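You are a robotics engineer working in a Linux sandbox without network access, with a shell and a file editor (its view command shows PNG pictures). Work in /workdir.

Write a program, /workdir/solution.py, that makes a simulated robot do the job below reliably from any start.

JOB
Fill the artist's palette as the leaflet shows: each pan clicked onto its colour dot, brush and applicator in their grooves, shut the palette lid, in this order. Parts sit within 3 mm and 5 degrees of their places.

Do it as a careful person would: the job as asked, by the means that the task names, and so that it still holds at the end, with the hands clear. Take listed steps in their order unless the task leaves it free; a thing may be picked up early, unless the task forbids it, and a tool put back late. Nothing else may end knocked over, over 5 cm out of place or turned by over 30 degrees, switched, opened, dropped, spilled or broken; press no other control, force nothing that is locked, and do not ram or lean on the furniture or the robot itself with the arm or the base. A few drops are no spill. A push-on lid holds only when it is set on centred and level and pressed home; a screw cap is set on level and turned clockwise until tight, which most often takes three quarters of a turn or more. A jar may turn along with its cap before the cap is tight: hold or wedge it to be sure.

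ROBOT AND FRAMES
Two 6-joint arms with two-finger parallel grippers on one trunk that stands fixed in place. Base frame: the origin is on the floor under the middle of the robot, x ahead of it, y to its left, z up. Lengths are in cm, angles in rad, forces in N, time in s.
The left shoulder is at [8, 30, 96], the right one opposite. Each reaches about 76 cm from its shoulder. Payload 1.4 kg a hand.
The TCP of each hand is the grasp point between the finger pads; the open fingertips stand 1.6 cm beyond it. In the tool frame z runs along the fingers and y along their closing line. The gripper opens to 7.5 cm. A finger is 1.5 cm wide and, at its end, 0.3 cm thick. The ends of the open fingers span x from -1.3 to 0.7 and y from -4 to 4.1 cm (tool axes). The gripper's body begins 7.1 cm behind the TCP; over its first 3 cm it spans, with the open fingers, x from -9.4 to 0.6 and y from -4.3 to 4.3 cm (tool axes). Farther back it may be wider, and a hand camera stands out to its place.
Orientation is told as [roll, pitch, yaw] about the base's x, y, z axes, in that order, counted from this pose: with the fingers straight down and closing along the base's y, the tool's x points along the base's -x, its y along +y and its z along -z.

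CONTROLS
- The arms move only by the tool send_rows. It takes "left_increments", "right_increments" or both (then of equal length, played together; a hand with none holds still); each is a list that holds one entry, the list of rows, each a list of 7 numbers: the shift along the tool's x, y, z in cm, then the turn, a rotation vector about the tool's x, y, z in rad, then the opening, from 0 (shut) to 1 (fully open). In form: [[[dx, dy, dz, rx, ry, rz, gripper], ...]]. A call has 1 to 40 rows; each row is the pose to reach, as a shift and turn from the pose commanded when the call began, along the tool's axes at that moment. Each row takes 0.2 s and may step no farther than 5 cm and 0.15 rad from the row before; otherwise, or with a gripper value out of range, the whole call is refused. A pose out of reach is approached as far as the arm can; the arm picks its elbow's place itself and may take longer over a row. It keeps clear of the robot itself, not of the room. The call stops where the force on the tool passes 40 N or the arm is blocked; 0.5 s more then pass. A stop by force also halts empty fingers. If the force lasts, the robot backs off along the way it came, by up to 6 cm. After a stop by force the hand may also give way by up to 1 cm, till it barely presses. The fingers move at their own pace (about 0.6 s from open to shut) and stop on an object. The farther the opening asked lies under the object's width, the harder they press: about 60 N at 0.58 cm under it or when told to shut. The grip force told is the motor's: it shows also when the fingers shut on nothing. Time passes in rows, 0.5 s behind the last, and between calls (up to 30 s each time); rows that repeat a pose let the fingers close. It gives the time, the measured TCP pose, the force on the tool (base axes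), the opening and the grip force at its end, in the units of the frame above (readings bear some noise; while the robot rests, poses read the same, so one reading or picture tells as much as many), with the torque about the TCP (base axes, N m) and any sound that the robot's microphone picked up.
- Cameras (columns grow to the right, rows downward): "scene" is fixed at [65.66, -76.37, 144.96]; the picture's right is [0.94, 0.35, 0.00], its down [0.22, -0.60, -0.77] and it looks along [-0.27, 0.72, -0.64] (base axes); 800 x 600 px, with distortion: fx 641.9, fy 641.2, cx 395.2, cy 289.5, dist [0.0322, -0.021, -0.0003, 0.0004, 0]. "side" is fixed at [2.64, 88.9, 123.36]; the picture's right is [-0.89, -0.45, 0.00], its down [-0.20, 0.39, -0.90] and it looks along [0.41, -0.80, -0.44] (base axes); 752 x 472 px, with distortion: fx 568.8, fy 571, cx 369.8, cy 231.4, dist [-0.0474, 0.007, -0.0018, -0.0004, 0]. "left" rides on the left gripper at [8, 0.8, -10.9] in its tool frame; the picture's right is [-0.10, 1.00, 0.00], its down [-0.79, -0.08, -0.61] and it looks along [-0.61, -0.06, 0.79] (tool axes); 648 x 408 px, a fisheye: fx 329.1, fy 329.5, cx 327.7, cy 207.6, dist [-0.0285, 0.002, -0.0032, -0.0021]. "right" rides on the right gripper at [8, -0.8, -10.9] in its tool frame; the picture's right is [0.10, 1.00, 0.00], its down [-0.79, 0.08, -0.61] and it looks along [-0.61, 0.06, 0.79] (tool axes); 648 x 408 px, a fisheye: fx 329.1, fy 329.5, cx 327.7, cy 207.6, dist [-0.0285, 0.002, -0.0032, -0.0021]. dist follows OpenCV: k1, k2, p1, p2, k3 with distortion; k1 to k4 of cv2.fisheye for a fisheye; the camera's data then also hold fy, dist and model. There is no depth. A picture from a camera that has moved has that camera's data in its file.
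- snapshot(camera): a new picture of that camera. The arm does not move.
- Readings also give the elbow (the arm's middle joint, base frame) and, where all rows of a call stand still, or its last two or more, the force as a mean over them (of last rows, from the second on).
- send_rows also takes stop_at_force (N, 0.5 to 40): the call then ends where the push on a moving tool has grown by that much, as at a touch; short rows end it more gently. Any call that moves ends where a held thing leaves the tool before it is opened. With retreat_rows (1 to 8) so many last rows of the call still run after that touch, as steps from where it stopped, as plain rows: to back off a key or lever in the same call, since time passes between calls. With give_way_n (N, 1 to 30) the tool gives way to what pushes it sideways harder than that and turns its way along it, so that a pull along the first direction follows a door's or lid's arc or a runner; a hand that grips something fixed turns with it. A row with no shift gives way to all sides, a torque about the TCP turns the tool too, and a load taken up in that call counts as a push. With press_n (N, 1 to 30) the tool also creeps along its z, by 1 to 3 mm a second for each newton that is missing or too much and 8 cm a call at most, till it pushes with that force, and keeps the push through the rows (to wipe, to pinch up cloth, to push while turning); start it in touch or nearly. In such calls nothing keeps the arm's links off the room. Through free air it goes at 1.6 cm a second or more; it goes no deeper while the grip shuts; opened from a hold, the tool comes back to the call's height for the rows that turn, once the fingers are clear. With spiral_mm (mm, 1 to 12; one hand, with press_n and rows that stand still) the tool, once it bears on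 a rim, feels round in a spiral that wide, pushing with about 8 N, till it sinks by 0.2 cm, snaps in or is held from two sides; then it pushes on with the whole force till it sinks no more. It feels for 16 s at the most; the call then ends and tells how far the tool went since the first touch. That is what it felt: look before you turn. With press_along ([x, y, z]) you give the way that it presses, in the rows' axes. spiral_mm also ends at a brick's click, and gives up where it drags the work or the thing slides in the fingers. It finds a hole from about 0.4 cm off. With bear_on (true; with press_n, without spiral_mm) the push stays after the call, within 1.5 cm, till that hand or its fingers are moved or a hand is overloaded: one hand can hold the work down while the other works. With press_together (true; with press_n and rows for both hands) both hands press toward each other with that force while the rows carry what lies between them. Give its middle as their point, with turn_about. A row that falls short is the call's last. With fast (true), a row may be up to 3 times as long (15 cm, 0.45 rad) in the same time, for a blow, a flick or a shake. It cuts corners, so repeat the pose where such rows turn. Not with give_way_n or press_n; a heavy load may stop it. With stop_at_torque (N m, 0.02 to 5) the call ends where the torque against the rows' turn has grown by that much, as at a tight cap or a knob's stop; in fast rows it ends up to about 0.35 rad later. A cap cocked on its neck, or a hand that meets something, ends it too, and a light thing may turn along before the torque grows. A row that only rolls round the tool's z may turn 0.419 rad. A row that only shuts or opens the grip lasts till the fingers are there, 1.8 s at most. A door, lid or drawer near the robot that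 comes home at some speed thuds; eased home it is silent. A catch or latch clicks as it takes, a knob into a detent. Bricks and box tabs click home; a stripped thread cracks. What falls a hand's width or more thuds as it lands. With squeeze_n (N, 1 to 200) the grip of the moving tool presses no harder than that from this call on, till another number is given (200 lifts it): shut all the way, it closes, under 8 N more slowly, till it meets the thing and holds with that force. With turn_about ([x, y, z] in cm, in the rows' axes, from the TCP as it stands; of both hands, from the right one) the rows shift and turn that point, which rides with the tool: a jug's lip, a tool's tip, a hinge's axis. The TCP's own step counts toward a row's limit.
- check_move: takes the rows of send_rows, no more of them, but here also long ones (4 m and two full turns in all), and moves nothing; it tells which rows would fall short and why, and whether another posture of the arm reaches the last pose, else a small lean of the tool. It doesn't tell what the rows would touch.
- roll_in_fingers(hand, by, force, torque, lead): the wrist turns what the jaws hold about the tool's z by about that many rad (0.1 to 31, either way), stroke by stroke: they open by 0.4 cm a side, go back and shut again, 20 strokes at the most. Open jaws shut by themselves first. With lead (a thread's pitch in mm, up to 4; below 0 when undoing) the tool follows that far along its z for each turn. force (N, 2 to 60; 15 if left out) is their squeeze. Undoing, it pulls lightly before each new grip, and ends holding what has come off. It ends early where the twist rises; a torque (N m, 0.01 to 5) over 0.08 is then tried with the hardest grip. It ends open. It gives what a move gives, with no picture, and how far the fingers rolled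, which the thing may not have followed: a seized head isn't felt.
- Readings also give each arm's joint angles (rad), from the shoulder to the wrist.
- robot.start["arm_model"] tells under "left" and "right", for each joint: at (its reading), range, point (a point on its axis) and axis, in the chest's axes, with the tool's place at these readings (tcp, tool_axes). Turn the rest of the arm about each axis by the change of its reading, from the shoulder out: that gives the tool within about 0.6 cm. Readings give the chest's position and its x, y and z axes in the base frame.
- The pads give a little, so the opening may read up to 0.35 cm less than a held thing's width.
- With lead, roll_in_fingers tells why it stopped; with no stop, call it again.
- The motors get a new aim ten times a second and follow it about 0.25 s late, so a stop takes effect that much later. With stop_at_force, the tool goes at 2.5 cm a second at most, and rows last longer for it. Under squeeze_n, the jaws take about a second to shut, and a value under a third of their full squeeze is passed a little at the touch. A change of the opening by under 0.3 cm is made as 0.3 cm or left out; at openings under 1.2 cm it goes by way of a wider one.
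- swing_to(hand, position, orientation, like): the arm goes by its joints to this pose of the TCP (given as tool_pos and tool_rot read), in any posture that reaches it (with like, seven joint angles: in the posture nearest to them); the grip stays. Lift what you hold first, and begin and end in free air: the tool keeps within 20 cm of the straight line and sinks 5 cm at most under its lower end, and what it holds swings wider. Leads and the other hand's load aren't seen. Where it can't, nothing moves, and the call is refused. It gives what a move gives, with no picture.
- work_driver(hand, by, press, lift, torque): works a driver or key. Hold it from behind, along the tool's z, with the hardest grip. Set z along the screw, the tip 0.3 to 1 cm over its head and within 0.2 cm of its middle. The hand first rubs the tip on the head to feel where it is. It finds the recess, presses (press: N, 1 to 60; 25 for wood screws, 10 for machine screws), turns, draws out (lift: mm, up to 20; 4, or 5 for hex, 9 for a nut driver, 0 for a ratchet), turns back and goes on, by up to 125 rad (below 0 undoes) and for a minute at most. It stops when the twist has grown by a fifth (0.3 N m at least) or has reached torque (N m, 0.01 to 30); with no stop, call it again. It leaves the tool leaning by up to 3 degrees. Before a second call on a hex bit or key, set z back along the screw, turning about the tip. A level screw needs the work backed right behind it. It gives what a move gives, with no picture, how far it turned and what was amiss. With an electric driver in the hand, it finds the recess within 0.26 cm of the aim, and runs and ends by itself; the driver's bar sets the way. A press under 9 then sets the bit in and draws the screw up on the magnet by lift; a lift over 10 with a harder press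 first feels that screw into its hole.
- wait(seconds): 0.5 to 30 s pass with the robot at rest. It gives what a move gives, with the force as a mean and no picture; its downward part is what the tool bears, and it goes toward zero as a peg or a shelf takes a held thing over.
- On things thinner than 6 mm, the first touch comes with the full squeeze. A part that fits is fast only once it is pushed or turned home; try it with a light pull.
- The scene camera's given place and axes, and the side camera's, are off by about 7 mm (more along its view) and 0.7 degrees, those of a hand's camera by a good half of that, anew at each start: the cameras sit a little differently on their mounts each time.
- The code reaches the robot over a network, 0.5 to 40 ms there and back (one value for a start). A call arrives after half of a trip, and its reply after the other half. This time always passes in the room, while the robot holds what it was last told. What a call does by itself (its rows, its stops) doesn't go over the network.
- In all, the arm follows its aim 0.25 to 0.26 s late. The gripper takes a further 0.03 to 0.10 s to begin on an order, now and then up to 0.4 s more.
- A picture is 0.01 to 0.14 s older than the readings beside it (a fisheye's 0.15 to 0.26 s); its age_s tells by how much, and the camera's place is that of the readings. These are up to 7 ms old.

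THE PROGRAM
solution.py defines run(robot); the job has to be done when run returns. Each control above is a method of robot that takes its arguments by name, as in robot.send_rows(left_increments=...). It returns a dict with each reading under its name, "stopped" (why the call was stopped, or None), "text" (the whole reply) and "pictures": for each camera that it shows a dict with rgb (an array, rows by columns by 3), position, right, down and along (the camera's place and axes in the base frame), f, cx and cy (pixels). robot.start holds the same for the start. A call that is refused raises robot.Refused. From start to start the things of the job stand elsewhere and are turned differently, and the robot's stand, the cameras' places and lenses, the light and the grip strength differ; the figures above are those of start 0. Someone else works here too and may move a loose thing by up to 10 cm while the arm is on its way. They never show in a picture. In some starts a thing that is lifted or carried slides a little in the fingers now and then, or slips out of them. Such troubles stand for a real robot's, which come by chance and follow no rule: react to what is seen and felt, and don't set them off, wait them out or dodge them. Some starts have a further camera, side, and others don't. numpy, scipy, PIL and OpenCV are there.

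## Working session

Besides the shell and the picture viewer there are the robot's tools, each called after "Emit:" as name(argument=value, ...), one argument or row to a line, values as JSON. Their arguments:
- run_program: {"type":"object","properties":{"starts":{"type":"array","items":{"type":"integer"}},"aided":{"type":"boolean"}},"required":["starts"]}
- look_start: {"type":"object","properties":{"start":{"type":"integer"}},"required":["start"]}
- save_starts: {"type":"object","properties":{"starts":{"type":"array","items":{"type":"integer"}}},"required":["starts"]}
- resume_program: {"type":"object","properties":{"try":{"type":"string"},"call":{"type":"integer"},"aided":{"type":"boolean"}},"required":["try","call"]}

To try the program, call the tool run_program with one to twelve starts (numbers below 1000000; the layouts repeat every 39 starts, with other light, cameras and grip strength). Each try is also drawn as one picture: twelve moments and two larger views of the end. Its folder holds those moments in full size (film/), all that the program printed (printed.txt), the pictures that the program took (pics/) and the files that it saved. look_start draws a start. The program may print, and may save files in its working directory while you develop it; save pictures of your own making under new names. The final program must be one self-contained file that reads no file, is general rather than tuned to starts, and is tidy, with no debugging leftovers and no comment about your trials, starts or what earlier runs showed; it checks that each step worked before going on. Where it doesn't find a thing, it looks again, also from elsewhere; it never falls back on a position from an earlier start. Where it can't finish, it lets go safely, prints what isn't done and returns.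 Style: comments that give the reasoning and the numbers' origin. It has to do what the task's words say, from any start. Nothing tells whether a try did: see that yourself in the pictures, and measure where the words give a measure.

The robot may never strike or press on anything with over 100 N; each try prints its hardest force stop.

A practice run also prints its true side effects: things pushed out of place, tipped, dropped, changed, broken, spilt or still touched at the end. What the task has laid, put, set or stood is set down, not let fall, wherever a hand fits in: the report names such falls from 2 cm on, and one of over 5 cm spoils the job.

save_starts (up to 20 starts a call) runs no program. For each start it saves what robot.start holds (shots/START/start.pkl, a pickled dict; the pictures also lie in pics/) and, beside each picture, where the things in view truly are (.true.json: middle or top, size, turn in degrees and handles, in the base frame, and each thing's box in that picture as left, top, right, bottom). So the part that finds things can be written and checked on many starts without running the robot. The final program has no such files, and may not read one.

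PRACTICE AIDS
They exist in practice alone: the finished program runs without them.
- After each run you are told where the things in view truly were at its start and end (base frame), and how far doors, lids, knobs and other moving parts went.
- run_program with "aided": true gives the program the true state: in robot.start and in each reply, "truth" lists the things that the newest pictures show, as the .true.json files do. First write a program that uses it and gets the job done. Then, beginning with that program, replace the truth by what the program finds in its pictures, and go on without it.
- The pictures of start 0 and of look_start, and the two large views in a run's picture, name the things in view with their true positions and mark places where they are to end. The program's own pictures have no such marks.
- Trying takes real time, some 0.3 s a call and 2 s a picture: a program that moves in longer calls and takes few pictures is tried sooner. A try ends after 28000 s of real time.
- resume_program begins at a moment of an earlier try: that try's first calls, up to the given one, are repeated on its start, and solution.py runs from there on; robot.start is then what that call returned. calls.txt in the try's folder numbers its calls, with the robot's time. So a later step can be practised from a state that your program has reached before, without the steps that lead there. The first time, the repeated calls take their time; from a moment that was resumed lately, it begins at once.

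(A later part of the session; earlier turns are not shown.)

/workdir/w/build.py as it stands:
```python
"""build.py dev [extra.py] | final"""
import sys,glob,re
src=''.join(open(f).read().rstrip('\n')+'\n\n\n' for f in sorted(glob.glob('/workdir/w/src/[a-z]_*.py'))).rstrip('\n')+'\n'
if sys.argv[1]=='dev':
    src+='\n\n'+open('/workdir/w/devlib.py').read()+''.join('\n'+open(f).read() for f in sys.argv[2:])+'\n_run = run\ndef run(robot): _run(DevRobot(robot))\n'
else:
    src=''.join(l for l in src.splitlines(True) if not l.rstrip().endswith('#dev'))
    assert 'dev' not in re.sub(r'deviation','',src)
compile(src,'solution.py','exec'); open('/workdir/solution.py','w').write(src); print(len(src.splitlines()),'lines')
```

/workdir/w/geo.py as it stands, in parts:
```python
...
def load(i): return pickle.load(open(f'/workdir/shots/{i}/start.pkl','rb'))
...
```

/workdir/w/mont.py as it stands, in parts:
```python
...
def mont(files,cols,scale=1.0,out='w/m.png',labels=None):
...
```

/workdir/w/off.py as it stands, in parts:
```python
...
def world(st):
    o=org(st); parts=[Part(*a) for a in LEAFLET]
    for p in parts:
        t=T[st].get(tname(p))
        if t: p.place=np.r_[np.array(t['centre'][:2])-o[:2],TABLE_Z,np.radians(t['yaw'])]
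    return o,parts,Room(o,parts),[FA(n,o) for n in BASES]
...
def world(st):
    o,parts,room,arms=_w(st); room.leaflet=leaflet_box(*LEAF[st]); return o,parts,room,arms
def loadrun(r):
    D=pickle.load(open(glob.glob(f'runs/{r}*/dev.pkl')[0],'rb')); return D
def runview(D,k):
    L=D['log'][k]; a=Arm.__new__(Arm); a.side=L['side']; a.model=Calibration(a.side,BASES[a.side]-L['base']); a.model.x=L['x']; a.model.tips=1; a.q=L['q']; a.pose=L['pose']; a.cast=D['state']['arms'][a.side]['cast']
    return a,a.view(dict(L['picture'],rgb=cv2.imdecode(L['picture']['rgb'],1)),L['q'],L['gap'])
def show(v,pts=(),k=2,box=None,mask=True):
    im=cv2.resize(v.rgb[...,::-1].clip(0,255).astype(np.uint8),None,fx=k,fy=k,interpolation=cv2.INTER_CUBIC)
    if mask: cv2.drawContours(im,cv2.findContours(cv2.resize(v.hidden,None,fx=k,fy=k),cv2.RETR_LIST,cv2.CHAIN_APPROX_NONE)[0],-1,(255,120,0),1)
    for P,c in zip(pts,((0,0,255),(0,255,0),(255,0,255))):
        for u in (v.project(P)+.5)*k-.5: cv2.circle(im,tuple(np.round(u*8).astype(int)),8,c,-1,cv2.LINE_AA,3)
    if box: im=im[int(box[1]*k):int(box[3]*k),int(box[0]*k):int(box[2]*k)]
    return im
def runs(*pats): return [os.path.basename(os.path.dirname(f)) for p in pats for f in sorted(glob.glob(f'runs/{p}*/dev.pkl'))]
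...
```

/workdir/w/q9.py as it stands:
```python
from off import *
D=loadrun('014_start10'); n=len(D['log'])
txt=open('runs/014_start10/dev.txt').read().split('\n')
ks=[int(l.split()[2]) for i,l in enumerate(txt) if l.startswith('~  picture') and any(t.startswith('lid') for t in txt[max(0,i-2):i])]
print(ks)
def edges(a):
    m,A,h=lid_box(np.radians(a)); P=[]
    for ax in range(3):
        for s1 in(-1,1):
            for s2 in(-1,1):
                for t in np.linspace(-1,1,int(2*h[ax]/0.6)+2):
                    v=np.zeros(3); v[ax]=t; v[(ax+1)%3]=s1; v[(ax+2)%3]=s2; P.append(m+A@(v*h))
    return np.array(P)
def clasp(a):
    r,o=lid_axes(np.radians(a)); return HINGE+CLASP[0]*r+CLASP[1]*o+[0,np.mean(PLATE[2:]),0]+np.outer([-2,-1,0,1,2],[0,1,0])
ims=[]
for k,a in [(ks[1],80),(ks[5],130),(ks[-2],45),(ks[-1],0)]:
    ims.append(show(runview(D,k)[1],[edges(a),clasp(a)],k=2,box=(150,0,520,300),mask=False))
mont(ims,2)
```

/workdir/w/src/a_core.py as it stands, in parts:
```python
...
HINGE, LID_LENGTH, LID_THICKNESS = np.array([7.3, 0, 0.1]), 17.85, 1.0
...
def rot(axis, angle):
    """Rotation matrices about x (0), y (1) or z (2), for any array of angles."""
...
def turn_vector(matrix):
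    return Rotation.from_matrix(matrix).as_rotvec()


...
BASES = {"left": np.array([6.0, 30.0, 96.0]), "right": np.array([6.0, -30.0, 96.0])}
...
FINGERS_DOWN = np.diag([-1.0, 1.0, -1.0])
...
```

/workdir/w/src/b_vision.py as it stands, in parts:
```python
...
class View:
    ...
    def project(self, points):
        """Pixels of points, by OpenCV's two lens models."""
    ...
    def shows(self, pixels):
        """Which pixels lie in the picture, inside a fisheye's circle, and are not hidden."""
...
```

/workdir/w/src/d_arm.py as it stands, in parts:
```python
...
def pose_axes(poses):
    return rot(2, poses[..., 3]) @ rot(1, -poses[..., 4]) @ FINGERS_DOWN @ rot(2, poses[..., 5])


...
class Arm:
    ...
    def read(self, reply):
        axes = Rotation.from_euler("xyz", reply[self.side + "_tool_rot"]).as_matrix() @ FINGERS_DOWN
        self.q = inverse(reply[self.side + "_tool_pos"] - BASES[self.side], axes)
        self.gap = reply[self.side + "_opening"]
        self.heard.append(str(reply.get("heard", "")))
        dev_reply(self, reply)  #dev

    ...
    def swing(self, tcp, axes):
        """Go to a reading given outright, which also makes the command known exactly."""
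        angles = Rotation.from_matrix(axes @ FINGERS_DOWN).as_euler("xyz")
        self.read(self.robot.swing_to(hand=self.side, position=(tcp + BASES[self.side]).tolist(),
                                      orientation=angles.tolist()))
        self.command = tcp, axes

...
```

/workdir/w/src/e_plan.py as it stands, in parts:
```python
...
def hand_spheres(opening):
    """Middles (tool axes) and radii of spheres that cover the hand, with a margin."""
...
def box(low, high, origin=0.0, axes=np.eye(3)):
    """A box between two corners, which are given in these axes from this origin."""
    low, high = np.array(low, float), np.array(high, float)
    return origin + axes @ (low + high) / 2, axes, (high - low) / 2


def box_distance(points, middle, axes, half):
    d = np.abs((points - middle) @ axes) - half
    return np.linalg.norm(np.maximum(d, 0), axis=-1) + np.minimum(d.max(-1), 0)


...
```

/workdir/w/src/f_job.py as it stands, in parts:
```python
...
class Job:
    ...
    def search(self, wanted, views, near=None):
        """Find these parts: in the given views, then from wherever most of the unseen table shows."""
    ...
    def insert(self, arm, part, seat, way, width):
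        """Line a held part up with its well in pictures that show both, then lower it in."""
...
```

```bash
cd /workdir; for s in 9 15 22; do echo == $s; sed -n '/^lid/,$p' runs/015_start$s/dev.txt | grep -v '^~' | cut -c1-160; done
```

```text
== 9
lid 130 to 108: right [ 18.09 -20.65  12.19   1.46   1.3    0.52]
  clasp 68.5 score 0.11
  clasp -2.0 score 0.00
  clasp -2.0 score 0.00
Traceback (most recent call last):
  File "solution.py", line 1908, in run
    dev(f"RES goal {g} seen {s and np.degrees(s):.1f} {a} after 30 s {b}")
                            ^^^^^^^^^^^^^^^^^^^^^^^^^
TypeError: unsupported format string passed to NoneType.__format__

END t=174 real=130 done 0 pictures 21
== 15
lid 130 to 108: right [ 17.73 -20.07  11.75   1.04   1.59   0.59]
  clasp 112.5 score 0.16
  clasp 112.5 score 0.17
  clasp 112.5 score 0.17
Traceback (most recent call last):
  File "solution.py", line 1908, in run
    dev(f"RES goal {g} seen {s and np.degrees(s):.1f} {a} after 30 s {b}")
                            ^^^^^^^^^^^^^^^^^^^^^^^^^
TypeError: unsupported format string passed to NoneType.__format__

END t=178 real=139 done 0 pictures 21
== 22
lid 130 to 108: left [17.69  0.44 11.7  -1.02  1.43 -0.57]
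  clasp 113.5 score 0.22
  clasp 113.5 score 0.22
  clasp 113.5 score 0.21
RES goal 108 seen 113.5 113.5 after 30 s 113.5
lid 112 to 103: left [13.83 -1.71 15.31 -1.27  1.01 -0.27]
  clasp 105.5 score 0.73
  clasp 105.0 score 0.67
  clasp 105.5 score 0.65
RES goal 103 seen 105.7 105.5 after 30 s 105.7
lid 104 to 98: left [11.65  1.2  15.84 -1.33  1.17  0.04]
  clasp 103.5 score 0.64
  clasp 105.0 score 0.65
  clasp 103.5 score 0.64
RES goal 98 seen 104.5 104.5 after 30 s 104.5
lid 102 to 93: left [11.33  1.22 15.95 -1.41  1.31 -0.01]
  clasp 99.0 score 0.67
  clasp 99.0 score 0.66
  clasp 99.0 score 0.67
RES goal 93 seen 100.0 100.0 after 30 s 100.0
lid 98 to 76: left [10.07  0.91 16.22 -0.98  0.34 -2.77]
  clasp 83.0 score 0.50
  clasp 83.0 score 0.50
  clasp 83.0 score 0.50
RES goal 76 seen 82.7 82.7 after 30 s 82.5
lid 80 to 71: left [ 5.05  1.53 16.6  -1.14  0.57  0.41]
  clasp 79.0 score 0.65
  clasp 78.0 score 0.50
  clasp 78.0 score 0.50
RES goal 71 seen 79.0 79.0 after 30 s 78.6
lid 77 to 67: left [  3.93 -21.09  16.41  -1.24   0.71   0.52]
  clasp 75.0 score 0.71
  clasp 75.0 score 0.71
  clasp 75.0 score 0.71
RES goal 67 seen 75.8 75.8 after 30 s 75.8
lid 74 to 63: left [  3.14 -10.61  16.23  -0.82   0.82   0.53]
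  clasp 68.0 score 0.99
  clasp 68.0 score 0.67
  clasp 68.5 score 0.68
RES goal 63 seen 68.8 68.2 after 30 s 68.2
lid 66 to 59: left [ 1.04 -6.29 15.53  0.03  0.4  -1.53]
  clasp 67.5 score 1.15
  clasp 67.0 score 0.67
  clasp 67.0 score 0.66
RES goal 59 seen 67.0 66.8 after 30 s 66.8
lid 65 to 55: left [ 0.67 -3.05 15.36 -0.02  0.53  1.86]
  clasp 61.5 score 0.58
  clasp 61.5 score 0.60
  clasp 61.5 score 0.59
RES goal 55 seen 61.3 61.3 after 30 s 61.3
lid 59 to 51: left [-0.77  1.53 14.67 -1.31  1.07 -2.49]
  clasp 58.5 score 0.44
  clasp 58.0 score 0.45
  clasp 58.0 score 0.44
RES goal 51 seen 58.3 58.0 after 30 s 58.0
lid 56 to 47: left [-1.6   1.53 14.18 -0.68  0.79  0.98]
HEARD thud t=676.5
  clasp 2.0 score 0.56
  clasp 2.0 score 0.51
  clasp 2.0 score 0.51
RES goal 47 seen 1.8 2.0 after 30 s 2.0
END t=676 real=372 done 0 pictures 32
```

```bash
cd /workdir; grep -n -m1 -A75 '^cream pan: left' runs/014_start13/dev.txt | grep -v 'parts\|search' | cut -c1-170 | head -48;  grep -n -A45 'to home t=334' runs/014_start13/dev.txt | cut -c1-200 | head -50
```

```text
100:cream pan: left [-20.   6.] tilt -18 to home t=212
101-~  settle err [0.82 2.85 2.12 4.36] lag [-0.68  0.77 -0.6  -1.04  1.14 -0.93]
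102-~  picture 22 t=222 real=184
103-~  spot moved [-0.16 -0.01  0.    0.  ] [vs truth [-0.26 -0.    0.05] tilt 0]
104-~  settle err [0.86 1.85 1.84 4.71] lag [-1.54  1.63 -1.46 -1.28  0.97 -1.36]
105-~  settle err [0.93 1.38 1.57 4.15] lag [-1.72  1.72 -1.72 -1.21  0.93 -1.49]
106-~  settle err [0.93 1.26 1.54 3.97] lag [-1.72  1.72 -1.72 -1.27  1.05 -1.42]
107-~  settle err [0.97 1.25 1.58 3.94] lag [-1.72  1.72 -1.72 -1.12  1.18 -1.43]
108-~  settle err [0.8  1.16 1.59 4.  ] lag [-1.72  1.72 -1.72 -1.24  0.97 -1.28]
109-SETBACK cream pan: the fingers are 0.0 cm apart, not 2.6
110-cream pan: left [-20.   6.] tilt -18 to home t=246
111-~  settle err [-0.1  -1.57 -0.46 -0.42] lag [-0.86  0.86 -0.86 -0.38  0.35 -0.42]
112-~  picture 23 t=250 real=196
113-  spot: cream pan not there
115-~  settle err [ 0.19 -0.66  0.06 -0.38] lag [ 0.    0.14  0.   -0.16  0.29  0.25]
116-~  picture 24 t=260 real=205
120-cream pan: left [-20.   6.] tilt -18 to home t=260
121-~  settle err [0.81 0.41 3.98 8.12] lag [-0.86  1.   -0.2  -1.02 -0.57  1.11]
122-~  picture 25 t=264 real=209
123-~  spot moved [-0.08  0.01  0.    0.  ] [vs truth [-0.32 -0.05  0.06] tilt 0]
124-~  settle err [0.92 0.41 3.38 5.18] lag [-1.72  1.72 -1.06 -1.72 -0.25  1.72]
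125-~  settle err [ 1.06 -0.16  3.05  3.77] lag [-1.72  1.72 -1.26 -1.72 -0.23  1.72]
126-~  settle err [ 1.17 -0.27  3.1   4.02] lag [-1.72  1.72 -1.14 -1.72 -0.12  1.72]
127-~  settle err [ 1.14 -0.31  3.06  3.91] lag [-1.72  1.72 -1.05 -1.72 -0.19  1.72]
128-~  settle err [ 1.   -0.28  3.1   3.72] lag [-1.72  1.72 -0.98 -1.72 -0.09  1.72]
129-SETBACK cream pan: the fingers are 0.0 cm apart, not 2.6
130-cream pan: left [-20.   6.] tilt -18 to home t=288
131-~  settle err [ 0.02 -0.84 -0.74 -3.35] lag [-0.86  0.86 -0.12 -0.86  0.09  0.86]
132-~  picture 26 t=292 real=220
133-  spot: cream pan not there
135-~  settle err [-0.22 -0.61 -0.35 -1.66] lag [0.   0.31 0.16 0.   0.3  0.29]
136-~  picture 27 t=302 real=228
140-cream pan: left [-20.   6.] tilt -18 to home t=302
141-~  settle err [ 0.89 -1.93  3.28  3.79] lag [-0.1   1.17  1.02 -0.86 -0.56  1.15]
142-~  picture 28 t=306 real=231
143-~  spot moved [-0.06  0.05  0.01  0.  ] [vs truth [-0.21  0.02  0.06] tilt 0]
144-~  settle err [ 0.6  -0.99  2.57  2.3 ] lag [-0.11  1.72  1.72 -1.72 -0.49  1.72]
145-~  settle err [ 0.37 -0.69  2.17  1.65] lag [-0.05  1.72  1.72 -1.72 -0.43  1.72]
146-~  settle err [ 0.25 -0.63  2.04  1.8 ] lag [ 0.14  1.72  1.72 -1.72 -0.3   1.72]
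147-~  settle err [ 0.43 -0.71  2.1   2.08] lag [-0.1   1.72  1.72 -1.72 -0.49  1.72]
148-~  settle err [ 0.44 -0.74  2.07  2.01] lag [-0.17  1.72  1.72 -1.72 -0.48  1.72]
149-SETBACK cream pan: the fingers are 0.0 cm apart, not 2.6
150-cream pan: left [-20.   6.] tilt -18 to home t=330
151-STOP clock: 332.1
152-left_tool_pos: [17.84, 11.01, 78.23]
153-left_tool_rot: [-0.023, 0.332, -0.59]
154-left_contact_force: [-0.2, -0.5, -0.7]
155-left_torque: [-0.02, -0.02, 0.01]
164:cream pan: left [-20.   6.] tilt -18 to home t=334
165-~  settle err [ 0.09 -0.12 -1.61 -0.19] lag [ 0.12  0.86  1.72 -0.86 -0.15  1.72]
166-~  picture 29 t=338 real=244
167-~  spot moved [ 0.   -0.01 -0.    0.  ] [vs truth [-0.21  0.01  0.06] tilt 0]
168-~  settle err [-0.04  0.01 -0.42  0.25] lag [-0.04  0.    1.72 -1.72 -0.43  1.71]
169-~  settle err [ 0.46 -0.4  -0.43  0.02] lag [-0.16 -0.86  1.72 -1.72 -0.31  1.63]
170-~  settle err [ 0.51 -0.73 -0.42 -0.1 ] lag [ 0.08 -1.72  1.72 -1.6  -0.21  1.72]
171-~  settle err [ 0.77 -0.87 -0.37  0.06] lag [ 0.04 -1.72  1.72 -0.74 -0.16  1.72]
172-~  settle err [ 0.53 -0.7  -0.25  0.03] lag [ 0.09 -1.72  1.72 -0.75 -0.23  1.72]
173-~  gripped gap 2.46 miss [ 0.81 -0.   -0.27]
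174-~  settle err [ 0.98 -0.2  -0.15  0.19] lag [-0.48 -1.72  1.72 -1.6   0.08  1.39]
175-~  settle err [ 0.97 -0.91 -0.05  0.02] lag [-0.49 -1.72  1.72 -1.72  0.16  1.43]
176-~  settle err [ 0.92 -0.93 -0.23 -0.04] lag [-0.5  -1.72  1.72 -1.72  0.07  1.36]
177-~  settle err [ 0.88 -0.86 -0.26 -0.04] lag [-0.51 -1.72  1.72 -1.72  0.04  1.3 ]
178-~  settle err [ 0.88 -0.87 -0.26  0.08] lag [-0.51 -1.72  1.72 -1.72  0.04  1.4 ]
179-~  picture 30 t=383 real=263
180-~  palette share 0.87
181-~  align 0 err [-0.9   0.87  0.32 -0.  ] share 0.90 inhand [-0.02  0.01  0.02 -0.  ] model [ 0.01 -0.03 -0.08 -0.  ] [vs truth [-0.05 -0.02 -0.07] tilt 1]
182-~  settle err [ 1.47 -1.49 -0.3  -0.03] lag [-0.43 -1.72  1.72 -1.72  0.19  1.51]
183-~  settle err [ 1.01 -0.98 -0.33  0.1 ] lag [-0.47 -1.72  1.72 -1.72  0.08  1.56]
184-~  settle err [ 1.06 -1.02  0.01 -0.2 ] lag [-0.54 -1.72  1.72 -1.72 -0.1   1.25]
185-~  settle err [ 1.14 -1.25 -0.17  0.13] lag [-0.33 -1.72  1.72 -1.72  0.22  1.69]
186-~  settle err [ 1.15 -1.04 -0.04 -0.26] lag [-0.44 -1.72  1.72 -1.72  0.08  1.29]
187-~  picture 31 t=399 real=273
188-~  palette share 0.92
189-~  align 1 err [-1.15  1.05  0.01  0.  ] share 0.83 inhand [ 0.01 -0.   -0.    0.  ] model [ 0.01 -0.03 -0.05 -0.  ] [vs truth [-0.   -0.1  -0.06] tilt 1]
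190-~  settle err [ 1.02 -1.04 -0.08  0.13] lag [-0.44 -1.72  1.72 -1.72  0.04  1.44]
191-~  settle err [ 1.   -1.03 -0.04 -0.06] lag [-0.37 -1.72  1.72 -1.72  0.14  1.49]
192-~  settle err [ 1.   -0.92 -0.2   0.06] lag [-0.44 -1.72  1.72 -1.72  0.07  1.47]
193-~  settle err [ 1.24 -1.17 -0.26 -0.02] lag [-0.52 -1.72  1.72 -1.72 -0.    1.37]
194-~  settle err [ 0.98 -1.09 -0.17  0.02] lag [-0.33 -1.72  1.72 -1.72  0.22  1.65]
195-~  picture 32 t=414 real=282
196-~  palette share 0.87
197-~  align 2 err [-0.99  1.12  0.18  0.  ] share 1.00 inhand [ 0. -0. -0. -0.] model [ 0.02 -0.05 -0.06 -0.  ] [vs truth [-0.06 -0.07 -0.03] tilt 1]
198-~  settle err [ 0.94 -0.78 -0.34 -0.14] lag [-0.46 -1.72  1.72 -1.72  0.17  1.36]
199-~  settle err [ 0.92 -0.91 -0.14  0.09] lag [-0.5  -1.72  1.72 -1.72  0.1   1.42]
200-~  settle err [ 0.84 -0.87 -0.33 -0.03] lag [-0.45 -1.72  1.72 -1.72  0.12  1.45]
201-~  settle err [ 0.8  -0.78 -0.37  0.06] lag [-0.42 -1.72  1.72 -1.72  0.22  1.57]
202-~  settle err [ 0.83 -0.83 -0.19 -0.03] lag [-0.41 -1.72  1.72 -1.72  0.2   1.55]
203-~  picture 33 t=430 real=293
204-~  palette share 0.91
205-~  align 3 err [-0.84  0.84  0.19  0.  ] share 0.93 inhand [ 0.    0.01  0.   -0.  ] model [ 0.03 -0.06 -0.07 -0.  ] [vs truth [-0.01 -0.09 -0.04] tilt 0]
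206-~  settle err [ 1.08 -1.01  0.02 -0.24] lag [-0.43 -1.72  1.72 -1.72  0.24  1.3 ]
207-~  settle err [ 1.02 -0.92 -0.06  0.24] lag [-0.52 -1.72  1.72 -1.72  0.23  1.47]
208-~  settle err [ 0.99 -1.05 -0.36 -0.3 ] lag [-0.44 -1.72  1.72 -1.72  0.21  1.24]
209-~  settle err [ 1.01 -1.03 -0.1   0.09] lag [-0.39 -1.72  1.72 -1.72  0.26  1.41]
```

```bash
cd /workdir; grep -rhi 'short\|clear of\|body' runs/*/printed.txt runs/*/dev.txt 2>/dev/null | cut -c1-400 | sort | uniq -c | sort -rn | head -12; sed -n 150,163p runs/014_start13/dev.txt | cut -c1-300 | tail -3; python - <<'E'
import sys; sys.path.insert(0,'w')
from off import *
L=[]
for st in range(39):
    o,parts,room,arms=world(st)
    for p in parts:
        if p.place is not None: L.append((round(p.place[0]+o[0],1),round(p.place[1]+o[1]),st,p.name))
print(sorted(L)[:40])
E
```

```text
      1 {'stopped': None, 'text': 'left hand would fall short: row 2, 3 (row 2: joint 4 at its end (1 is at the shoulder); short by 19.7 cm and 0.0 rad; no clear posture reaches the last pose from here)', 'left hand would fall short': 'row 2, 3 (row 2: joint 4 at its end (1 is at the shoulder); short by 19.7 cm and 0.0 rad; no clear posture reaches the last pose from here)', 'pictures': {}}
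      1 cream pan: the left arm was stopped: stopped in row 4 (left hand): the arm was blocked (arm near the robot's body); the commanded pose is now the measured one
      1 SETBACK cream pan: the left arm was stopped: stopped in row 4 (left hand): the arm was blocked (arm near the robot's body); the commanded pose is now the measured one
right_tool_rot: [-0.009, -0.018, -0.903]
right_contact_for
SETBACK cream pan: the left arm was stopped: stopped in row 4 (left hand): the arm was blocked (arm near the robot's body); the commanded pose is now the measured one
[(np.float64(18.6), 10, 13, 'cream pan'), (np.float64(18.7), 18, 3, 'blue pan'), (np.float64(19.2), 1, 13, 'green pan'), (np.float64(20.3), 17, 9, 'orange pan'), (np.float64(21.2), -22, 13, 'teal pan'), (np.float64(21.3), -36, 13, 'pink pan'), (np.float64(21.6), -1, 3, 'beige pan'), (np.float64(21.6), 41, 9, 'blue pan'), (np.float64(21.7), -12, 13, 'orange pan'), (np.float64(21.8), -21, 25, 'purple pan'), (np.float64(22.1), 21, 13, 'applicator'), (np.float64(22.2), -9, 25, 'teal pan'), (np.float64(22.6), -2, 25, 'pink pan'), (np.float64(22.6), 22, 17, 'orange pan'), (np.float64(23.1), 27, 23, 'red pan'), (np.float64(23.3), -31, 13, 'beige pan'), (np.float64(23.3), -10, 4, 'beige pan'), (np.float64(23.3), -5, 38, 'red pan'), (np.float64(23.3), 0, 18, 'yellow pan'), (np.float64(23.3), 49, 34, 'orange pan'), (np.float64(23.4), 24, 35, 'green pan'), (np.float64(23.4), 26, 21, 'red pan'), (np.float64(23.5), 32, 25, 'blue pan'), (np.float64(23.5), 37, 3, 'applicator'), (np.float64(23.6), 20, 25, 'black pan'), (np.float64(23.7), -5, 21, 'pink blusher'), (np.float64(23.8), 32, 35, 'cream pan'), (np.float64(23.9), -24, 30, 'yellow pan'), (np.float64(23.9), -11, 31, 'pink blusher'), (np.float64(24.0), 35, 31, 'blue pan'), (np.float64(24.2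), -31, 38, 'beige pan'), (np.float64(24.2), 24, 3, 'orange pan'), (np.float64(24.4), -7, 17, 'purple pan'), (np.float64(24.4), 12, 18, 'cream pan'), (np.float64(24.5), -23, 35, 'beige pan'), (np.float64(24.6), 6, 10, 'blue pan'), (np.float64(24.8), -16, 30, 'brown blusher'), (np.float64(24.9), -24, 9, 'pink blusher'), (np.float64(25.0), 11, 35, 'pink pan'), (np.float64(25.0), 26, 4, 'orange pan')]
```

```bash
cd /workdir; cat > w/e5.py <<'E'
def run(robot):
    job=Job(robot); arm=job.arms[0]; res=[]
    arm.swing(np.array([24.,-10,-10]),FINGERS_DOWN)
    def rows(tcp,axes):
        t0,a0=arm.command
        return np.c_[(tcp-t0)@a0,np.tile(turn_vector(a0.T@axes),(len(tcp),1)),np.full(len(tcp),.6)].tolist()
    xs=28-0.4*np.arange(36)
    first=True
    for z in (76,79,83):
      for y in ((10,) if z!=76 else (10,-2)):
        for yaw in (-150,-120,-90,-60,-30,0,30):
          for tilt in (-20,-10,0,10):
            axes=pose_axes(np.r_[0,0,0,np.radians([yaw,tilt,0])])
            tcp=np.c_[xs,0*xs+y,0*xs+z]-BASES['left']
            r=robot.check_move(left_increments=[rows(tcp,axes)])
            res.append((z,y,yaw,tilt,r['text']))
    pickle.dump(res,open('probe.pkl','wb'))
    axes=pose_axes(np.r_[0,0,0,np.radians([-30,-10,0])])
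    arm.swing(np.array([26,10,80.])-BASES['left'],axes)
    for x in (23,20,17,15,18,21,24,26):
        tcp=np.array([[x,10,80.]]*3)-BASES['left']
        r=robot.send_rows(left_increments=[rows(tcp,axes)]); arm.command=tcp[-1],axes
        print(x,r['left_tool_pos'],r['left_tool_rot'],{k:v for k,v in r.items() if not k.startswith(('left_','right_','chest','text','pictures','truth'))})
E
python w/build.py dev w/e5.py
```

```text
1923 lines
```

Emit:
run_program(
  starts=[15],
  aided=true,
)

```text
start 15: the program ran to its end; ended at 14 s after 122 calls; force stops 0; side effects: none; picture: runs/016_start15/film.png
truly, at the start (base frame, cm): palette brush middle [57.8, 34.9, 74.6], turned -16.0 degrees; shadow applicator middle [48.2, 40.0, 74.5], turned 74.0 degrees; cream eye shadow pan middle [35.0, 32.6, 74.5], turned -76.0 degrees; beige eye shadow pan middle [33.1, -17.5, 74.5], turned -148.0 degrees; orange eye shadow pan middle [36.5, 3.9, 74.5], turned 172.0 degrees; brown eye shadow pan middle [47.4, -28.3, 74.5], turned -172.0 degrees; pink eye shadow pan middle [33.4, -0.9, 74.5], turned -81.0 degrees; red eye shadow pan middle [60.6, 46.9, 74.5], turned -143.0 degrees; purple eye shadow pan middle [62.9, -27.8, 74.5], turned -1.0 degrees; black eye shadow pan middle [37.6, 43.0, 74.5], turned 108.0 degrees; yellow eye shadow pan middle [49.2, -39.9, 74.5], turned 110.0 degrees; green eye shadow pan middle [47.1, 23.1, 74.5], turned -26.0 degrees; teal eye shadow pan middle [32.9, -31.4, 74.5], turned -166.0 degrees; blue eye shadow pan middle [34.8, -6.8, 74.5], turned -72.0 degrees; pink blusher pan middle [57.7, -44.3, 74.5], turned 78.0 degrees; orange blusher pan middle [41.9, -21.2, 74.5], turned 87.0 degrees
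truly, at the end (base frame, cm): palette brush middle [57.8, 34.9, 74.6], turned -16.0 degrees; shadow applicator middle [48.2, 40.0, 74.5], turned 74.0 degrees; cream eye shadow pan middle [35.0, 32.6, 74.5], turned -76.0 degrees; beige eye shadow pan middle [33.1, -17.5, 74.5], turned -148.0 degrees; orange eye shadow pan middle [36.5, 3.9, 74.5], turned 172.0 degrees; brown eye shadow pan middle [47.4, -28.3, 74.5], turned -172.0 degrees; pink eye shadow pan middle [33.4, -0.9, 74.5], turned -81.0 degrees; red eye shadow pan middle [60.6, 46.9, 74.5], turned -143.0 degrees; purple eye shadow pan middle [62.9, -27.8, 74.5], turned -1.0 degrees; black eye shadow pan middle [37.6, 43.0, 74.5], turned 108.0 degrees; yellow eye shadow pan middle [49.2, -39.9, 74.5], turned 110.0 degrees; green eye shadow pan middle [47.1, 23.1, 74.5], turned -26.0 degrees; teal eye shadow pan middle [32.9, -31.4, 74.5], turned -166.0 degrees; blue eye shadow pan middle [34.8, -6.8, 74.5], turned -72.0 degrees; pink blusher pan middle [57.7, -44.3, 74.5], turned 78.0 degrees; orange blusher pan middle [41.9, -21.2, 74.5], turned 87.0 degrees
23 [23.13, 10.27, 79.87] [0.003, 0.186, -0.527] {'stopped': None, 'clock': 7.2, "left joints allow a turn about the tool's z of": [1.222, -1.745]}
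20 [20.24, 10.22, 79.98] [0.002, 0.183, -0.527] {'stopped': None, 'clock': 8.3, "left joints allow a turn about the tool's z of": [0.524, -1.745]}
17 [18.66, 10.12, 80.01] [0.002, 0.181, -0.527] {'stopped': None, 'clock': 9.1, 'left hand out of reach, approached as far as the arm can': "row 1 (row 1: the arm would meet the robot's body; short by 1.4 cm and 0.0 rad)", "left joints allow a turn about the tool's z of": [0.0, -1.047]}
15 [18.65, 10.14, 80.01] [0.004, 0.183, -0.527] {'stopped': None, 'clock': 9.8, 'left hand out of reach, approached as far as the arm can': "row 1 (row 1: the arm would meet the robot's body; short by 2.1 cm and 0.0 rad)", "left joints allow a turn about the tool's z of": [0.0, -1.047]}
18 [21.36, 9.94, 80.07] [-0.005, 0.171, -0.524] {'stopped': None, 'clock': 11.0, "left joints allow a turn about the tool's z of": [1.047, -1.745]}
21 [24.42, 9.91, 80.07] [-0.005, 0.171, -0.524] {'stopped': None, 'clock': 12.1, "left joints allow a turn about the tool's z of": [2.443, -1.92]}
24 [27.36, 9.98, 79.97] [-0.005, 0.169, -0.522] {'stopped': None, 'clock': 13.2, "left joints allow a turn about the tool's z of": [2.269, -1.92]}
26 [29.4, 9.9, 79.97] [-0.005, 0.169, -0.522] {'stopped': None, 'clock': 14.4, "left joints allow a turn about the tool's z of": [2.269, -1.92]}
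```

```bash
cd /workdir; cat > w/p11.py <<'E'
from off import *
res=pickle.load(open('runs/016_start15/probe.pkl','rb'))
print(res[5][4][:300])
xs=28-0.4*np.arange(36)
for z,y,yaw,tilt,t in res:
    m=re.search(r'row (\d+): (.*?);',t)
    axes=pose_axes(np.r_[0,0,0,np.radians([yaw,tilt,0])])
    if not m: print(z,y,yaw,tilt,'free'); continue
    x=xs[int(m[1])-1]+.2; tcp=np.array([x,y,z]); M,R=hand_spheres(7.5); P=tcp+M@axes.T
    d=box_distance(P,*box((-30,-44,0),(16,44,87)))-R; i=d.argmin()
    print(z,y,yaw,tilt,f'{x:.1f}',m[2][-12:],f'{d[i]:.1f}',M[i].round(1))
E
python w/p11.py | grep -v 'shoulder' | paste - - | column -t -s$'\t'
```

```text
bash: column: command not found
```

```bash
cd /workdir; python w/p11.py | cut -c1-250| paste - - 
```

```text
left hand would fall short: row 5, 6, 7, 8, 9, 10, 11, 12, 13, 14, 15, 16, 17, 18, 19, 20, 21, 22, 23, 24, 25, 26, 27, 28, 29, 30, 31, 32, 33, 34, 35, 36 (row 5: the arm would meet the robot's body; short by 0.6 cm and 0.0 rad; no clear posture reach	76 10 -150 -20 28.2 robot's body -0.6 [-8.4 -3.7 -7.7]
76 10 -150 -10 28.2 robot's body 0.2 [-8.4 -3.7 -7.7]	76 10 -150 0 27.4 robot's body 0.5 [-9.6 -4.  -5. ]
76 10 -150 10 26.2 robot's body 0.1 [-9.6 -4.  -5. ]	76 10 -120 -20 27.0 robot's body 0.7 [-8.4 -3.7 -7.7]
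76 10 -120 -10 26.6 robot's body 0.8 [-8.4 -3.7 -7.7]	76 10 -120 0 26.2 robot's body 1.0 [-8.4 -3.7 -7.7]
76 10 -120 10 25.4 robot's body 0.9 [-8.4 -3.7 -7.7]	76 10 -90 -20 22.6 robot's body -0.5 [ 0.6 -6.4 -5. ]
76 10 -90 -10 22.6 robot's body -0.5 [ 0.6 -6.4 -5. ]	76 10 -90 0 22.6 robot's body -0.5 [ 0.6 -6.4 -5. ]
76 10 -90 10 22.6 robot's body -0.5 [ 0.6 -6.4 -5. ]	76 10 -60 -20 21.0 robot's body -0.6 [ 0.6 -6.4 -5. ]
76 10 -60 -10 21.4 robot's body -0.7 [ 0.6 -6.4 -5. ]	76 10 -60 0 21.8 robot's body -1.1 [  8.8  -0.8 -12. ]
76 10 -60 10 22.2 robot's body -2.2 [  8.8  -0.8 -12. ]	76 10 -30 -20 18.2 robot's body -1.0 [ 0.6 -4.4  0. ]
76 10 -30 -10 19.0 robot's body -0.6 [  5.   0. -12.]	76 10 -30 0 19.8 robot's body -1.4 [  5.   0. -12.]
76 10 -30 10 26.2 robot's body -1.8 [  8.8  -0.8 -12. ]	76 10 0 -20 15.4 robot's body -1.7 [ 0.6 -4.2  0.9]
76 10 0 -10 16.2 robot's body -1.1 [  1.5   0.  -12. ]	76 10 0 0 17.0 robot's body -1.4 [  1.5   0.  -12. ]
76 10 0 10 27.8 robot's body -1.3 [  8.8  -0.8 -12. ]	76 10 30 -20 18.2 robot's body -1.0 [0.6 4.4 0. ]
76 10 30 -10 19.0 robot's body -0.6 [  5.   0. -12.]	76 10 30 0 19.8 robot's body -1.4 [  5.   0. -12.]
76 10 30 10 26.6 robot's body -1.4 [  8.8   0.8 -12. ]	76 -2 -150 -20 28.2 robot's body -0.6 [-8.4 -3.7 -7.7]
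76 -2 -150 -10 28.2 robot's body 0.2 [-8.4 -3.7 -7.7]	76 -2 -150 0 27.4 robot's body 0.5 [-9.6 -4.  -5. ]
76 -2 -150 10 26.2 robot's body 0.1 [-9.6 -4.  -5. ]	76 -2 -120 -20 27.0 robot's body 0.7 [-8.4 -3.7 -7.7]
76 -2 -120 -10 26.6 robot's body 0.8 [-8.4 -3.7 -7.7]	76 -2 -120 0 26.2 robot's body 1.0 [-8.4 -3.7 -7.7]
76 -2 -120 10 25.4 robot's body 0.9 [-8.4 -3.7 -7.7]	76 -2 -90 -20 22.6 robot's body -0.5 [ 0.6 -6.4 -5. ]
76 -2 -90 -10 22.6 robot's body -0.5 [ 0.6 -6.4 -5. ]	76 -2 -90 0 22.6 robot's body -0.5 [ 0.6 -6.4 -5. ]
76 -2 -90 10 22.6 robot's body -0.5 [ 0.6 -6.4 -5. ]	76 -2 -60 -20 21.0 robot's body -0.6 [ 0.6 -6.4 -5. ]
76 -2 -60 -10 21.4 robot's body -0.7 [ 0.6 -6.4 -5. ]	76 -2 -60 0 21.8 robot's body -1.1 [  8.8  -0.8 -12. ]
76 -2 -60 10 22.2 robot's body -2.2 [  8.8  -0.8 -12. ]	76 -2 -30 -20 18.2 robot's body -1.0 [ 0.6 -4.4  0. ]
76 -2 -30 -10 19.0 robot's body -0.6 [  5.   0. -12.]	76 -2 -30 0 19.8 robot's body -1.4 [  5.   0. -12.]
76 -2 -30 10 26.2 robot's body -1.8 [  8.8  -0.8 -12. ]	76 -2 0 -20 15.4 robot's body -1.7 [ 0.6 -4.2  0.9]
76 -2 0 -10 16.2 robot's body -1.1 [  1.5   0.  -12. ]	76 -2 0 0 16.6 robot's body -1.4 [  1.5   0.  -12. ]
76 -2 0 10 28.2 robot's body -0.9 [  8.8  -0.8 -12. ]	76 -2 30 -20 18.2 robot's body -1.0 [0.6 4.4 0. ]
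76 -2 30 -10 19.0 robot's body -0.6 [  5.   0. -12.]	76 -2 30 0 19.8 robot's body -1.4 [  5.   0. -12.]
76 -2 30 10 26.6 robot's body -1.4 [  8.8   0.8 -12. ]	79 10 -150 -20 28.2 robot's body -0.6 [-8.4 -3.7 -7.7]
79 10 -150 -10 28.2 robot's body 0.2 [-8.4 -3.7 -7.7]	79 10 -150 0 27.4 robot's body 0.5 [-9.6 -4.  -5. ]
79 10 -150 10 26.2 robot's body 0.1 [-9.6 -4.  -5. ]	79 10 -120 -20 27.0 robot's body 0.7 [-8.4 -3.7 -7.7]
79 10 -120 -10 26.6 robot's body 0.8 [-8.4 -3.7 -7.7]	79 10 -120 0 26.2 robot's body 1.0 [-8.4 -3.7 -7.7]
79 10 -120 10 25.4 robot's body 1.0 [-9.6 -4.  -5. ]	79 10 -90 -20 22.6 robot's body -0.5 [ 0.6 -6.4 -5. ]
79 10 -90 -10 22.6 robot's body -0.5 [ 0.6 -6.4 -5. ]	79 10 -90 0 22.6 robot's body -0.5 [ 0.6 -6.4 -5. ]
79 10 -90 10 22.6 robot's body -0.5 [ 0.6 -6.4 -5. ]	79 10 -60 -20 21.0 robot's body -0.6 [ 0.6 -6.4 -5. ]
79 10 -60 -10 21.4 robot's body -0.7 [ 0.6 -6.4 -5. ]	79 10 -60 0 21.8 robot's body -0.7 [ 0.6 -6.4 -5. ]
79 10 -60 10 22.2 robot's body -0.7 [ 0.6 -6.4 -5. ]	79 10 -30 -20 18.6 robot's body -0.6 [ 0.6 -4.4  0. ]
79 10 -30 -10 19.0 robot's body -0.6 [ 0.6 -6.4 -5. ]	79 10 -30 0 19.8 robot's body -0.6 [ 0.6 -6.4 -5. ]
79 10 -30 10 20.6 robot's body -0.5 [ 0.6 -6.4 -5. ]	79 10 0 -20 16.6 robot's body -0.5 [ 0.6 -4.2  0.9]
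79 10 0 -10 16.6 robot's body -0.4 [ 0.6 -4.4  0. ]	79 10 0 0 17.0 robot's body -0.4 [-0.4 -3.7 -7.7]
79 10 0 10 17.8 robot's body -0.9 [-0.4 -3.7 -7.7]	79 10 30 -20 18.6 robot's body -0.6 [0.6 4.4 0. ]
79 10 30 -10 19.0 robot's body -0.6 [ 0.6  6.4 -5. ]	79 10 30 0 19.8 robot's body -0.6 [ 0.6  6.4 -5. ]
79 10 30 10 20.6 robot's body -0.5 [ 0.6  6.4 -5. ]	83 10 -150 -20 28.2 robot's body -0.5 [-8.4 -3.7 -7.7]
83 10 -150 -10 24.6 robot's body -1.3 [-9.6 -4.  -5. ]	83 10 -150 0 22.6 robot's body -0.8 [-5.5 -4.  -2.9]
83 10 -150 10 21.4 robot's body -0.8 [-5.5 -4.  -2.9]	83 10 -120 -20 27.0 robot's body 0.8 [-8.4 -3.7 -7.7]
83 10 -120 -10 24.2 robot's body -1.1 [-9.6 -4.  -5. ]	83 10 -120 0 22.6 robot's body -0.6 [-7.6 -4.  -4. ]
83 10 -120 10 22.2 robot's body -0.4 [-5.5 -4.  -2.9]	83 10 -90 -20 22.6 robot's body -0.0 [ 0.6 -6.  -4. ]
83 10 -90 -10 21.8 robot's body -0.5 [ 0.6 -6.  -4. ]	83 10 -90 0 21.4 robot's body -0.8 [ 0.6 -5.6 -2.9]
83 10 -90 10 21.4 robot's body -0.8 [ 0.6 -6.  -4. ]	83 10 -60 -20 20.2 robot's body -1.0 [ 0.6 -5.6 -2.9]
83 10 -60 -10 20.6 robot's body -0.9 [ 0.6 -5.6 -2.9]	83 10 -60 0 21.0 robot's body -0.7 [ 0.6 -5.6 -2.9]
83 10 -60 10 21.0 robot's body -1.0 [ 0.6 -5.6 -2.9]	83 10 -30 -20 19.0 robot's body -0.2 [ 0.6 -4.4  0. ]
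83 10 -30 -10 19.0 robot's body -0.5 [ 0.6 -6.  -4. ]	83 10 -30 0 19.0 robot's body -0.9 [ 0.6 -5.6 -2.9]
83 10 -30 10 19.8 robot's body -0.8 [ 0.6 -6.  -4. ]	83 10 0 -20 17.4 robot's body 0.3 [ 0.6 -4.2  0.9]
83 10 0 -10 17.0 robot's body -0.0 [ 0.6 -4.4  0. ]	83 10 0 0 17.0 robot's body -0.3 [ 0.6 -4.8 -1.2]
83 10 0 10 17.4 robot's body -0.5 [ 0.6 -6.  -4. ]	83 10 30 -20 19.0 robot's body -0.2 [0.6 4.4 0. ]
83 10 30 -10 19.0 robot's body -0.5 [ 0.6  6.  -4. ]	83 10 30 0 19.0 robot's body -0.9 [ 0.6  5.6 -2.9]
83 10 30 10 19.8 robot's body -0.8 [ 0.6  6.  -4. ]	
```

```bash
cd /workdir; grep -A26 '^pink blusher: right.*t=904' runs/014_start25/dev.txt | grep -v 'picture\|share 0.[789].$' | cut -c1-220;  grep -A22 '^yellow pan: right' runs/014_start25/dev.txt | grep  'align\|lowered\|released\|push' | cut -c1-220; grep -h 'push 16' runs/014*/dev.txt | cut -c1-100 | awk '{print $5}' | sort | uniq -c; grep -h 'lowered' runs/014*/dev.txt | cut -c1-100 | head -50 | paste - -
```

```text
pink blusher: right [ -4. -56.] tilt 0 to home t=904
~  settle err [ 0.01  0.   -0.07  0.2 ] lag [ 0.18  0.03  0.6  -0.5   0.22  0.25]
~  spot moved [ 0.07 -0.09 -0.01  0.01] [vs truth [-0.05 -0.08  0.03] a-0.0 tilt 0]
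~  settle err [ 0.02  0.03  0.09 -0.21] lag [ 0.13  0.47  0.12 -0.07  0.18 -0.01]
~  gripped gap 2.62 miss [-0.18  0.   -0.08]
~  settle err [-0.06 -0.06  0.01  0.33] lag [ 0.24  0.6  -0.08 -0.09  0.38  0.42]
~  align 0 err [ 0.09  0.21  0.16 -0.19] share 0.57 inhand [-0.02 -0.05 -0.08 -0.1 ] model [-0.08 -0.13 -0.09 -0.  ] [vs truth [-0.04 -0.06 -0.11] a0.2 tilt 0]
~  settle err [-0.05  0.   -0.1  -0.11] lag [ 0.18  0.34  0.12 -0.26  0.32  0.27]
~  settle err [ 0.14  0.04  0.11 -0.21] lag [ 0.25  0.39  0.36 -0.27  0.35  0.12]
~  settle err [-0.08 -0.04 -0.07  0.07] lag [ 0.22  0.26  0.37 -0.37  0.29  0.15]
~  settle err [0.04 0.05 0.01 0.01] lag [ 0.21  0.1   0.69 -0.58  0.34  0.16]
~  settle err [-0.08 -0.    0.02  0.02] lag [ 0.18  0.44  0.14 -0.15  0.39  0.14]
~  align 1 err [ 0.07  0.01 -0.05  0.07] share 0.61 inhand [ 0.02  0.   -0.03 -0.05] model [-0.06 -0.15 -0.03 -0.  ] [vs truth [-0.02 -0.06 -0.2 ] a-0.1 tilt 0]
~  lowered by [-0.06 -0.15 -0.52] of 0.85 heard  F [-1.5, -1.0, 2.4]
  released after 2: err [-0.17 -0.04  0.   -0.01] share 0.79 [vs truth [-0.02  0.11 -0.35] a-0.2 tilt 0]
~  settle err [-0.01 -0.03  0.16 -0.14] lag [ 0.11  0.55  0.3  -0.49  0.13 -0.06]
~  push 16 heard  at [ 0.01 -0.22  1.54] moved [ 0.01 -0.04 -0.  ]
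  push 23 heard  at [ 0.01 -0.22  1.54] moved [ 0.03 -0.14 -0.02]
  push 30 heard  at [ 0.01 -0.22  1.54] moved [ 0.09  0.02 -0.14]
SETBACK pink blusher: it did not click
~  align 0 err [ 0.03  0.07 -0.06 -0.  ] share 0.57 inhand [ 0.03 -0.02 -0.01  0.  ] model [-0.03 -0.09 -0.    0.  ] [vs truth [ 0.02 -0.12 -0.09] tilt 1]
~  align 1 err [0.   0.   0.03 0.  ] share 0.47 inhand [ 0.    0.01 -0.01  0.  ] model [-0.03 -0.09  0.01 -0.  ] [vs truth [-0.05 -0.05 -0.08] tilt 0]
~  lowered by [ 0.03  0.02 -0.37] of 0.77 heard  F [-0.2, -1.2, 3.6]
~  released after 2: err [ 0.06 -0.    0.    0.  ] share 0.90 [vs truth [ 0.01 -0.05 -0.06] tilt 0]
~  push 16 heard  at [-0.12 -0.16  1.2 ] moved [-0.    0.05  0.05]
  push 23 heard  at [-0.12 -0.16  1.2 ] moved [-0.02 -0.03 -0.05]
      4 at
     43 snap
~  lowered by [-0.01  0.06 -0.69] of 0.85 heard  F [-1.3, 0.2, 2.2]	~  lowered by [ 0.12  0.06 -0.62] of 0.97 heard  F [2.5, 1.2, 1.5]
~  lowered by [ 0.08 -0.2  -0.63] of 0.77 heard  F [1.2, -1.0, 2.0]	~  lowered by [ 0.05  0.04 -0.76] of 0.98 heard  F [3.3, 2.2, 3.2]
~  lowered by [-0.    0.01 -0.52] of 0.85 heard  F [-3.0, -3.4, 1.8]	~  lowered by [ 0.04 -0.03 -0.63] of 0.90 heard  F [1.2, -1.4, 3.3]
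~  lowered by [-0.04 -0.03 -0.56] of 0.82 heard  F [-0.8, 0.8, 2.6]	~  lowered by [ 0.02 -0.05 -0.28] of 0.64 heard  F [0.9, -1.8, -0.1]
~  lowered by [ 0.17  0.28 -0.3 ] of 0.63 heard  F [-0.2, 0.8, 1.4]	~  lowered by [ 0.   -0.01 -0.72] of 0.81 heard  F [-0.8, -0.3, 2.5]
~  lowered by [-0.   -0.01 -0.55] of 0.87 heard  F [1.3, 1.8, 4.2]	~  lowered by [-0.02 -0.03 -0.6 ] of 0.89 heard  F [1.2, -1.3, 3.1]
~  lowered by [-0.06  0.03 -0.74] of 0.84 heard  F [-1.3, 0.7, 2.4]	~  lowered by [-0.02 -0.03 -0.45] of 0.72 heard  F [0.0, 0.5, 1.7]
~  lowered by [ 0.05  0.14 -0.8 ] of 0.85 heard  F [0.7, 1.2, 1.6]	~  lowered by [-0.09  0.09 -0.48] of 0.80 heard  F [-3.1, 1.3, 3.6]
~  lowered by [ 0.08  0.08 -0.93] of 1.00 heard  F [-0.3, 0.4, 1.5]	~  lowered by [-0.01  0.01 -0.18] of 0.57 heard  F [-2.8, 2.3, 1.7]
~  lowered by [-0.03 -0.01 -0.53] of 0.71 heard  F [1.8, -2.6, 3.4]	~  lowered by [-0.01  0.06 -0.74] of 0.84 heard  F [2.6, 2.1, 2.5]
~  lowered by [-0.04  0.03 -0.56] of 0.79 heard  F [0.4, -0.1, 2.4]	~  lowered by [ 0.02  0.02 -0.69] of 0.81 heard  F [1.7, 1.0, 2.1]
~  lowered by [-0.06  0.07 -0.09] of 0.58 heard  F [-6.1, -6.3, 2.0]	~  lowered by [ 0.15 -0.11 -0.48] of 0.63 heard  F [0.1, 0.5, 0.6]
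~  lowered by [-0.02 -0.05 -0.57] of 0.75 heard  F [0.1, 0.9, 2.3]	~  lowered by [ 0.03  0.05 -0.67] of 0.76 heard  F [-1.5, 0.4, 1.9]
~  lowered by [-0.01  0.02 -0.64] of 0.99 heard  F [0.0, -0.3, 4.2]	~  lowered by [ 0.04 -0.02 -0.58] of 0.77 heard  F [-3.5, -4.5, 1.9]
~  lowered by [-0.01  0.03 -0.39] of 0.83 heard  F [1.5, 1.4, 3.4]	~  lowered by [ 0.04  0.04 -0.57] of 0.80 heard  F [-0.7, 1.3, 1.0]
~  lowered by [-0.03  0.15 -0.86] of 0.81 heard  F [-0.1, -0.9, 1.6]	~  lowered by [-0.01  0.05 -0.63] of 0.74 heard  F [0.3, -0.3, 0.5]
~  lowered by [ 0.14 -0.04 -0.2 ] of 0.74 heard  F [3.1, -2.4, 2.4]	~  lowered by [ 0.1   0.05 -0.78] of 0.88 heard  F [-0.5, -0.1, 2.2]
~  lowered by [ 0.01  0.01 -0.72] of 0.82 heard  F [2.7, 1.3, 2.0]	~  lowered by [ 0.29 -0.07 -0.23] of 0.55 heard  F [0.7, -0.9, 1.6]
~  lowered by [-0.    0.02 -0.6 ] of 0.74 heard  F [-0.4, 0.3, 2.1]	~  lowered by [-0.01  0.02 -0.58] of 0.78 heard  F [1.2, 0.1, 0.5]
~  lowered by [-0.12  0.1  -0.38] of 0.74 heard  F [-0.2, -0.8, 3.2]	~  lowered by [-0.04 -0.09 -0.79] of 0.90 heard  F [-2.7, -2.3, 2.4]
~  lowered by [ 0.03 -0.   -0.51] of 0.72 heard  F [2.3, -4.1, 2.8]	~  lowered by [ 0.03  0.02 -0.37] of 0.77 heard  F [-0.2, -1.2, 3.6]
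~  lowered by [ 0.04  0.01 -0.52] of 0.77 heard  F [-2.0, 1.6, 3.7]	~  lowered by [ 0.04  0.06 -0.65] of 0.88 heard  F [-0.3, 0.0, 2.5]
~  lowered by [ 0.1   0.09 -0.54] of 0.83 heard  F [-2.3, 2.0, 2.5]	~  lowered by [-0.06 -0.15 -0.52] of 0.85 heard  F [-1.5, -1.0, 2.4]
~  lowered by [ 0.02 -0.01 -0.42] of 0.69 heard  F [-3.6, -1.4, 3.8]	~  lowered by [-0.07  0.   -0.64] of 0.77 heard  F [-1.0, -1.1, 3.0]
~  lowered by [ 0.1   0.03 -0.79] of 0.74 heard  F [0.4, 0.7, 2.5]	~  lowered by [ 0.01 -0.09 -0.54] of 0.80 heard  F [-0.2, 0.2, 1.4]
```

```bash
cd /workdir; python - <<'E'
exec(open('w/q9.py').read().split('ims=[]')[0])
ims=[]
def cl(a):
    m,A,h=box((-18.65,-9.785-2,0.75),(-17.85,-9.785+2,1.25),HINGE,rot(1,np.radians(a)))
    return np.array([m+A@(h*[i,j,k]) for i in(-1,1) for j in(-1,1) for k in(-1,1)])
def crop(v,a):
    u=v.project(cl(a)).mean(0); b=(max(0,int(u[0]-50)),max(0,int(u[1]-40))); return show(v,[edges(a),cl(a)],k=6,box=(b[0],b[1],b[0]+100,b[1]+80),mask=False)
ims.append(crop(runview(D,121)[1],0))
D2=loadrun('015_start22'); ims.append(crop(runview(D2,len(D2['log'])-1)[1],0))
c=[]
for r in runs('014'):
    E=loadrun(r)
    for k in range(min(len(E['log']),24)):
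        E['log'][k]['x']=E['state']['arms'][E['log'][k]['side']]['x']
        v=runview(E,k)[1]; u=v.project(cl(130))
        if v.shows(u).all(): c.append((np.linalg.norm(v.position-cl(130).mean(0)),v))
c.sort(key=lambda t:t[0])
for d,v in c[:4]: ims.append(crop(v,130)); print(d,v.position)
mont(ims,3)
E
```

```text
Traceback (most recent call last):
  File "<stdin>", line 1, in <module>
  File "<string>", line 1, in <module>
ModuleNotFoundError: No module named 'off'
```

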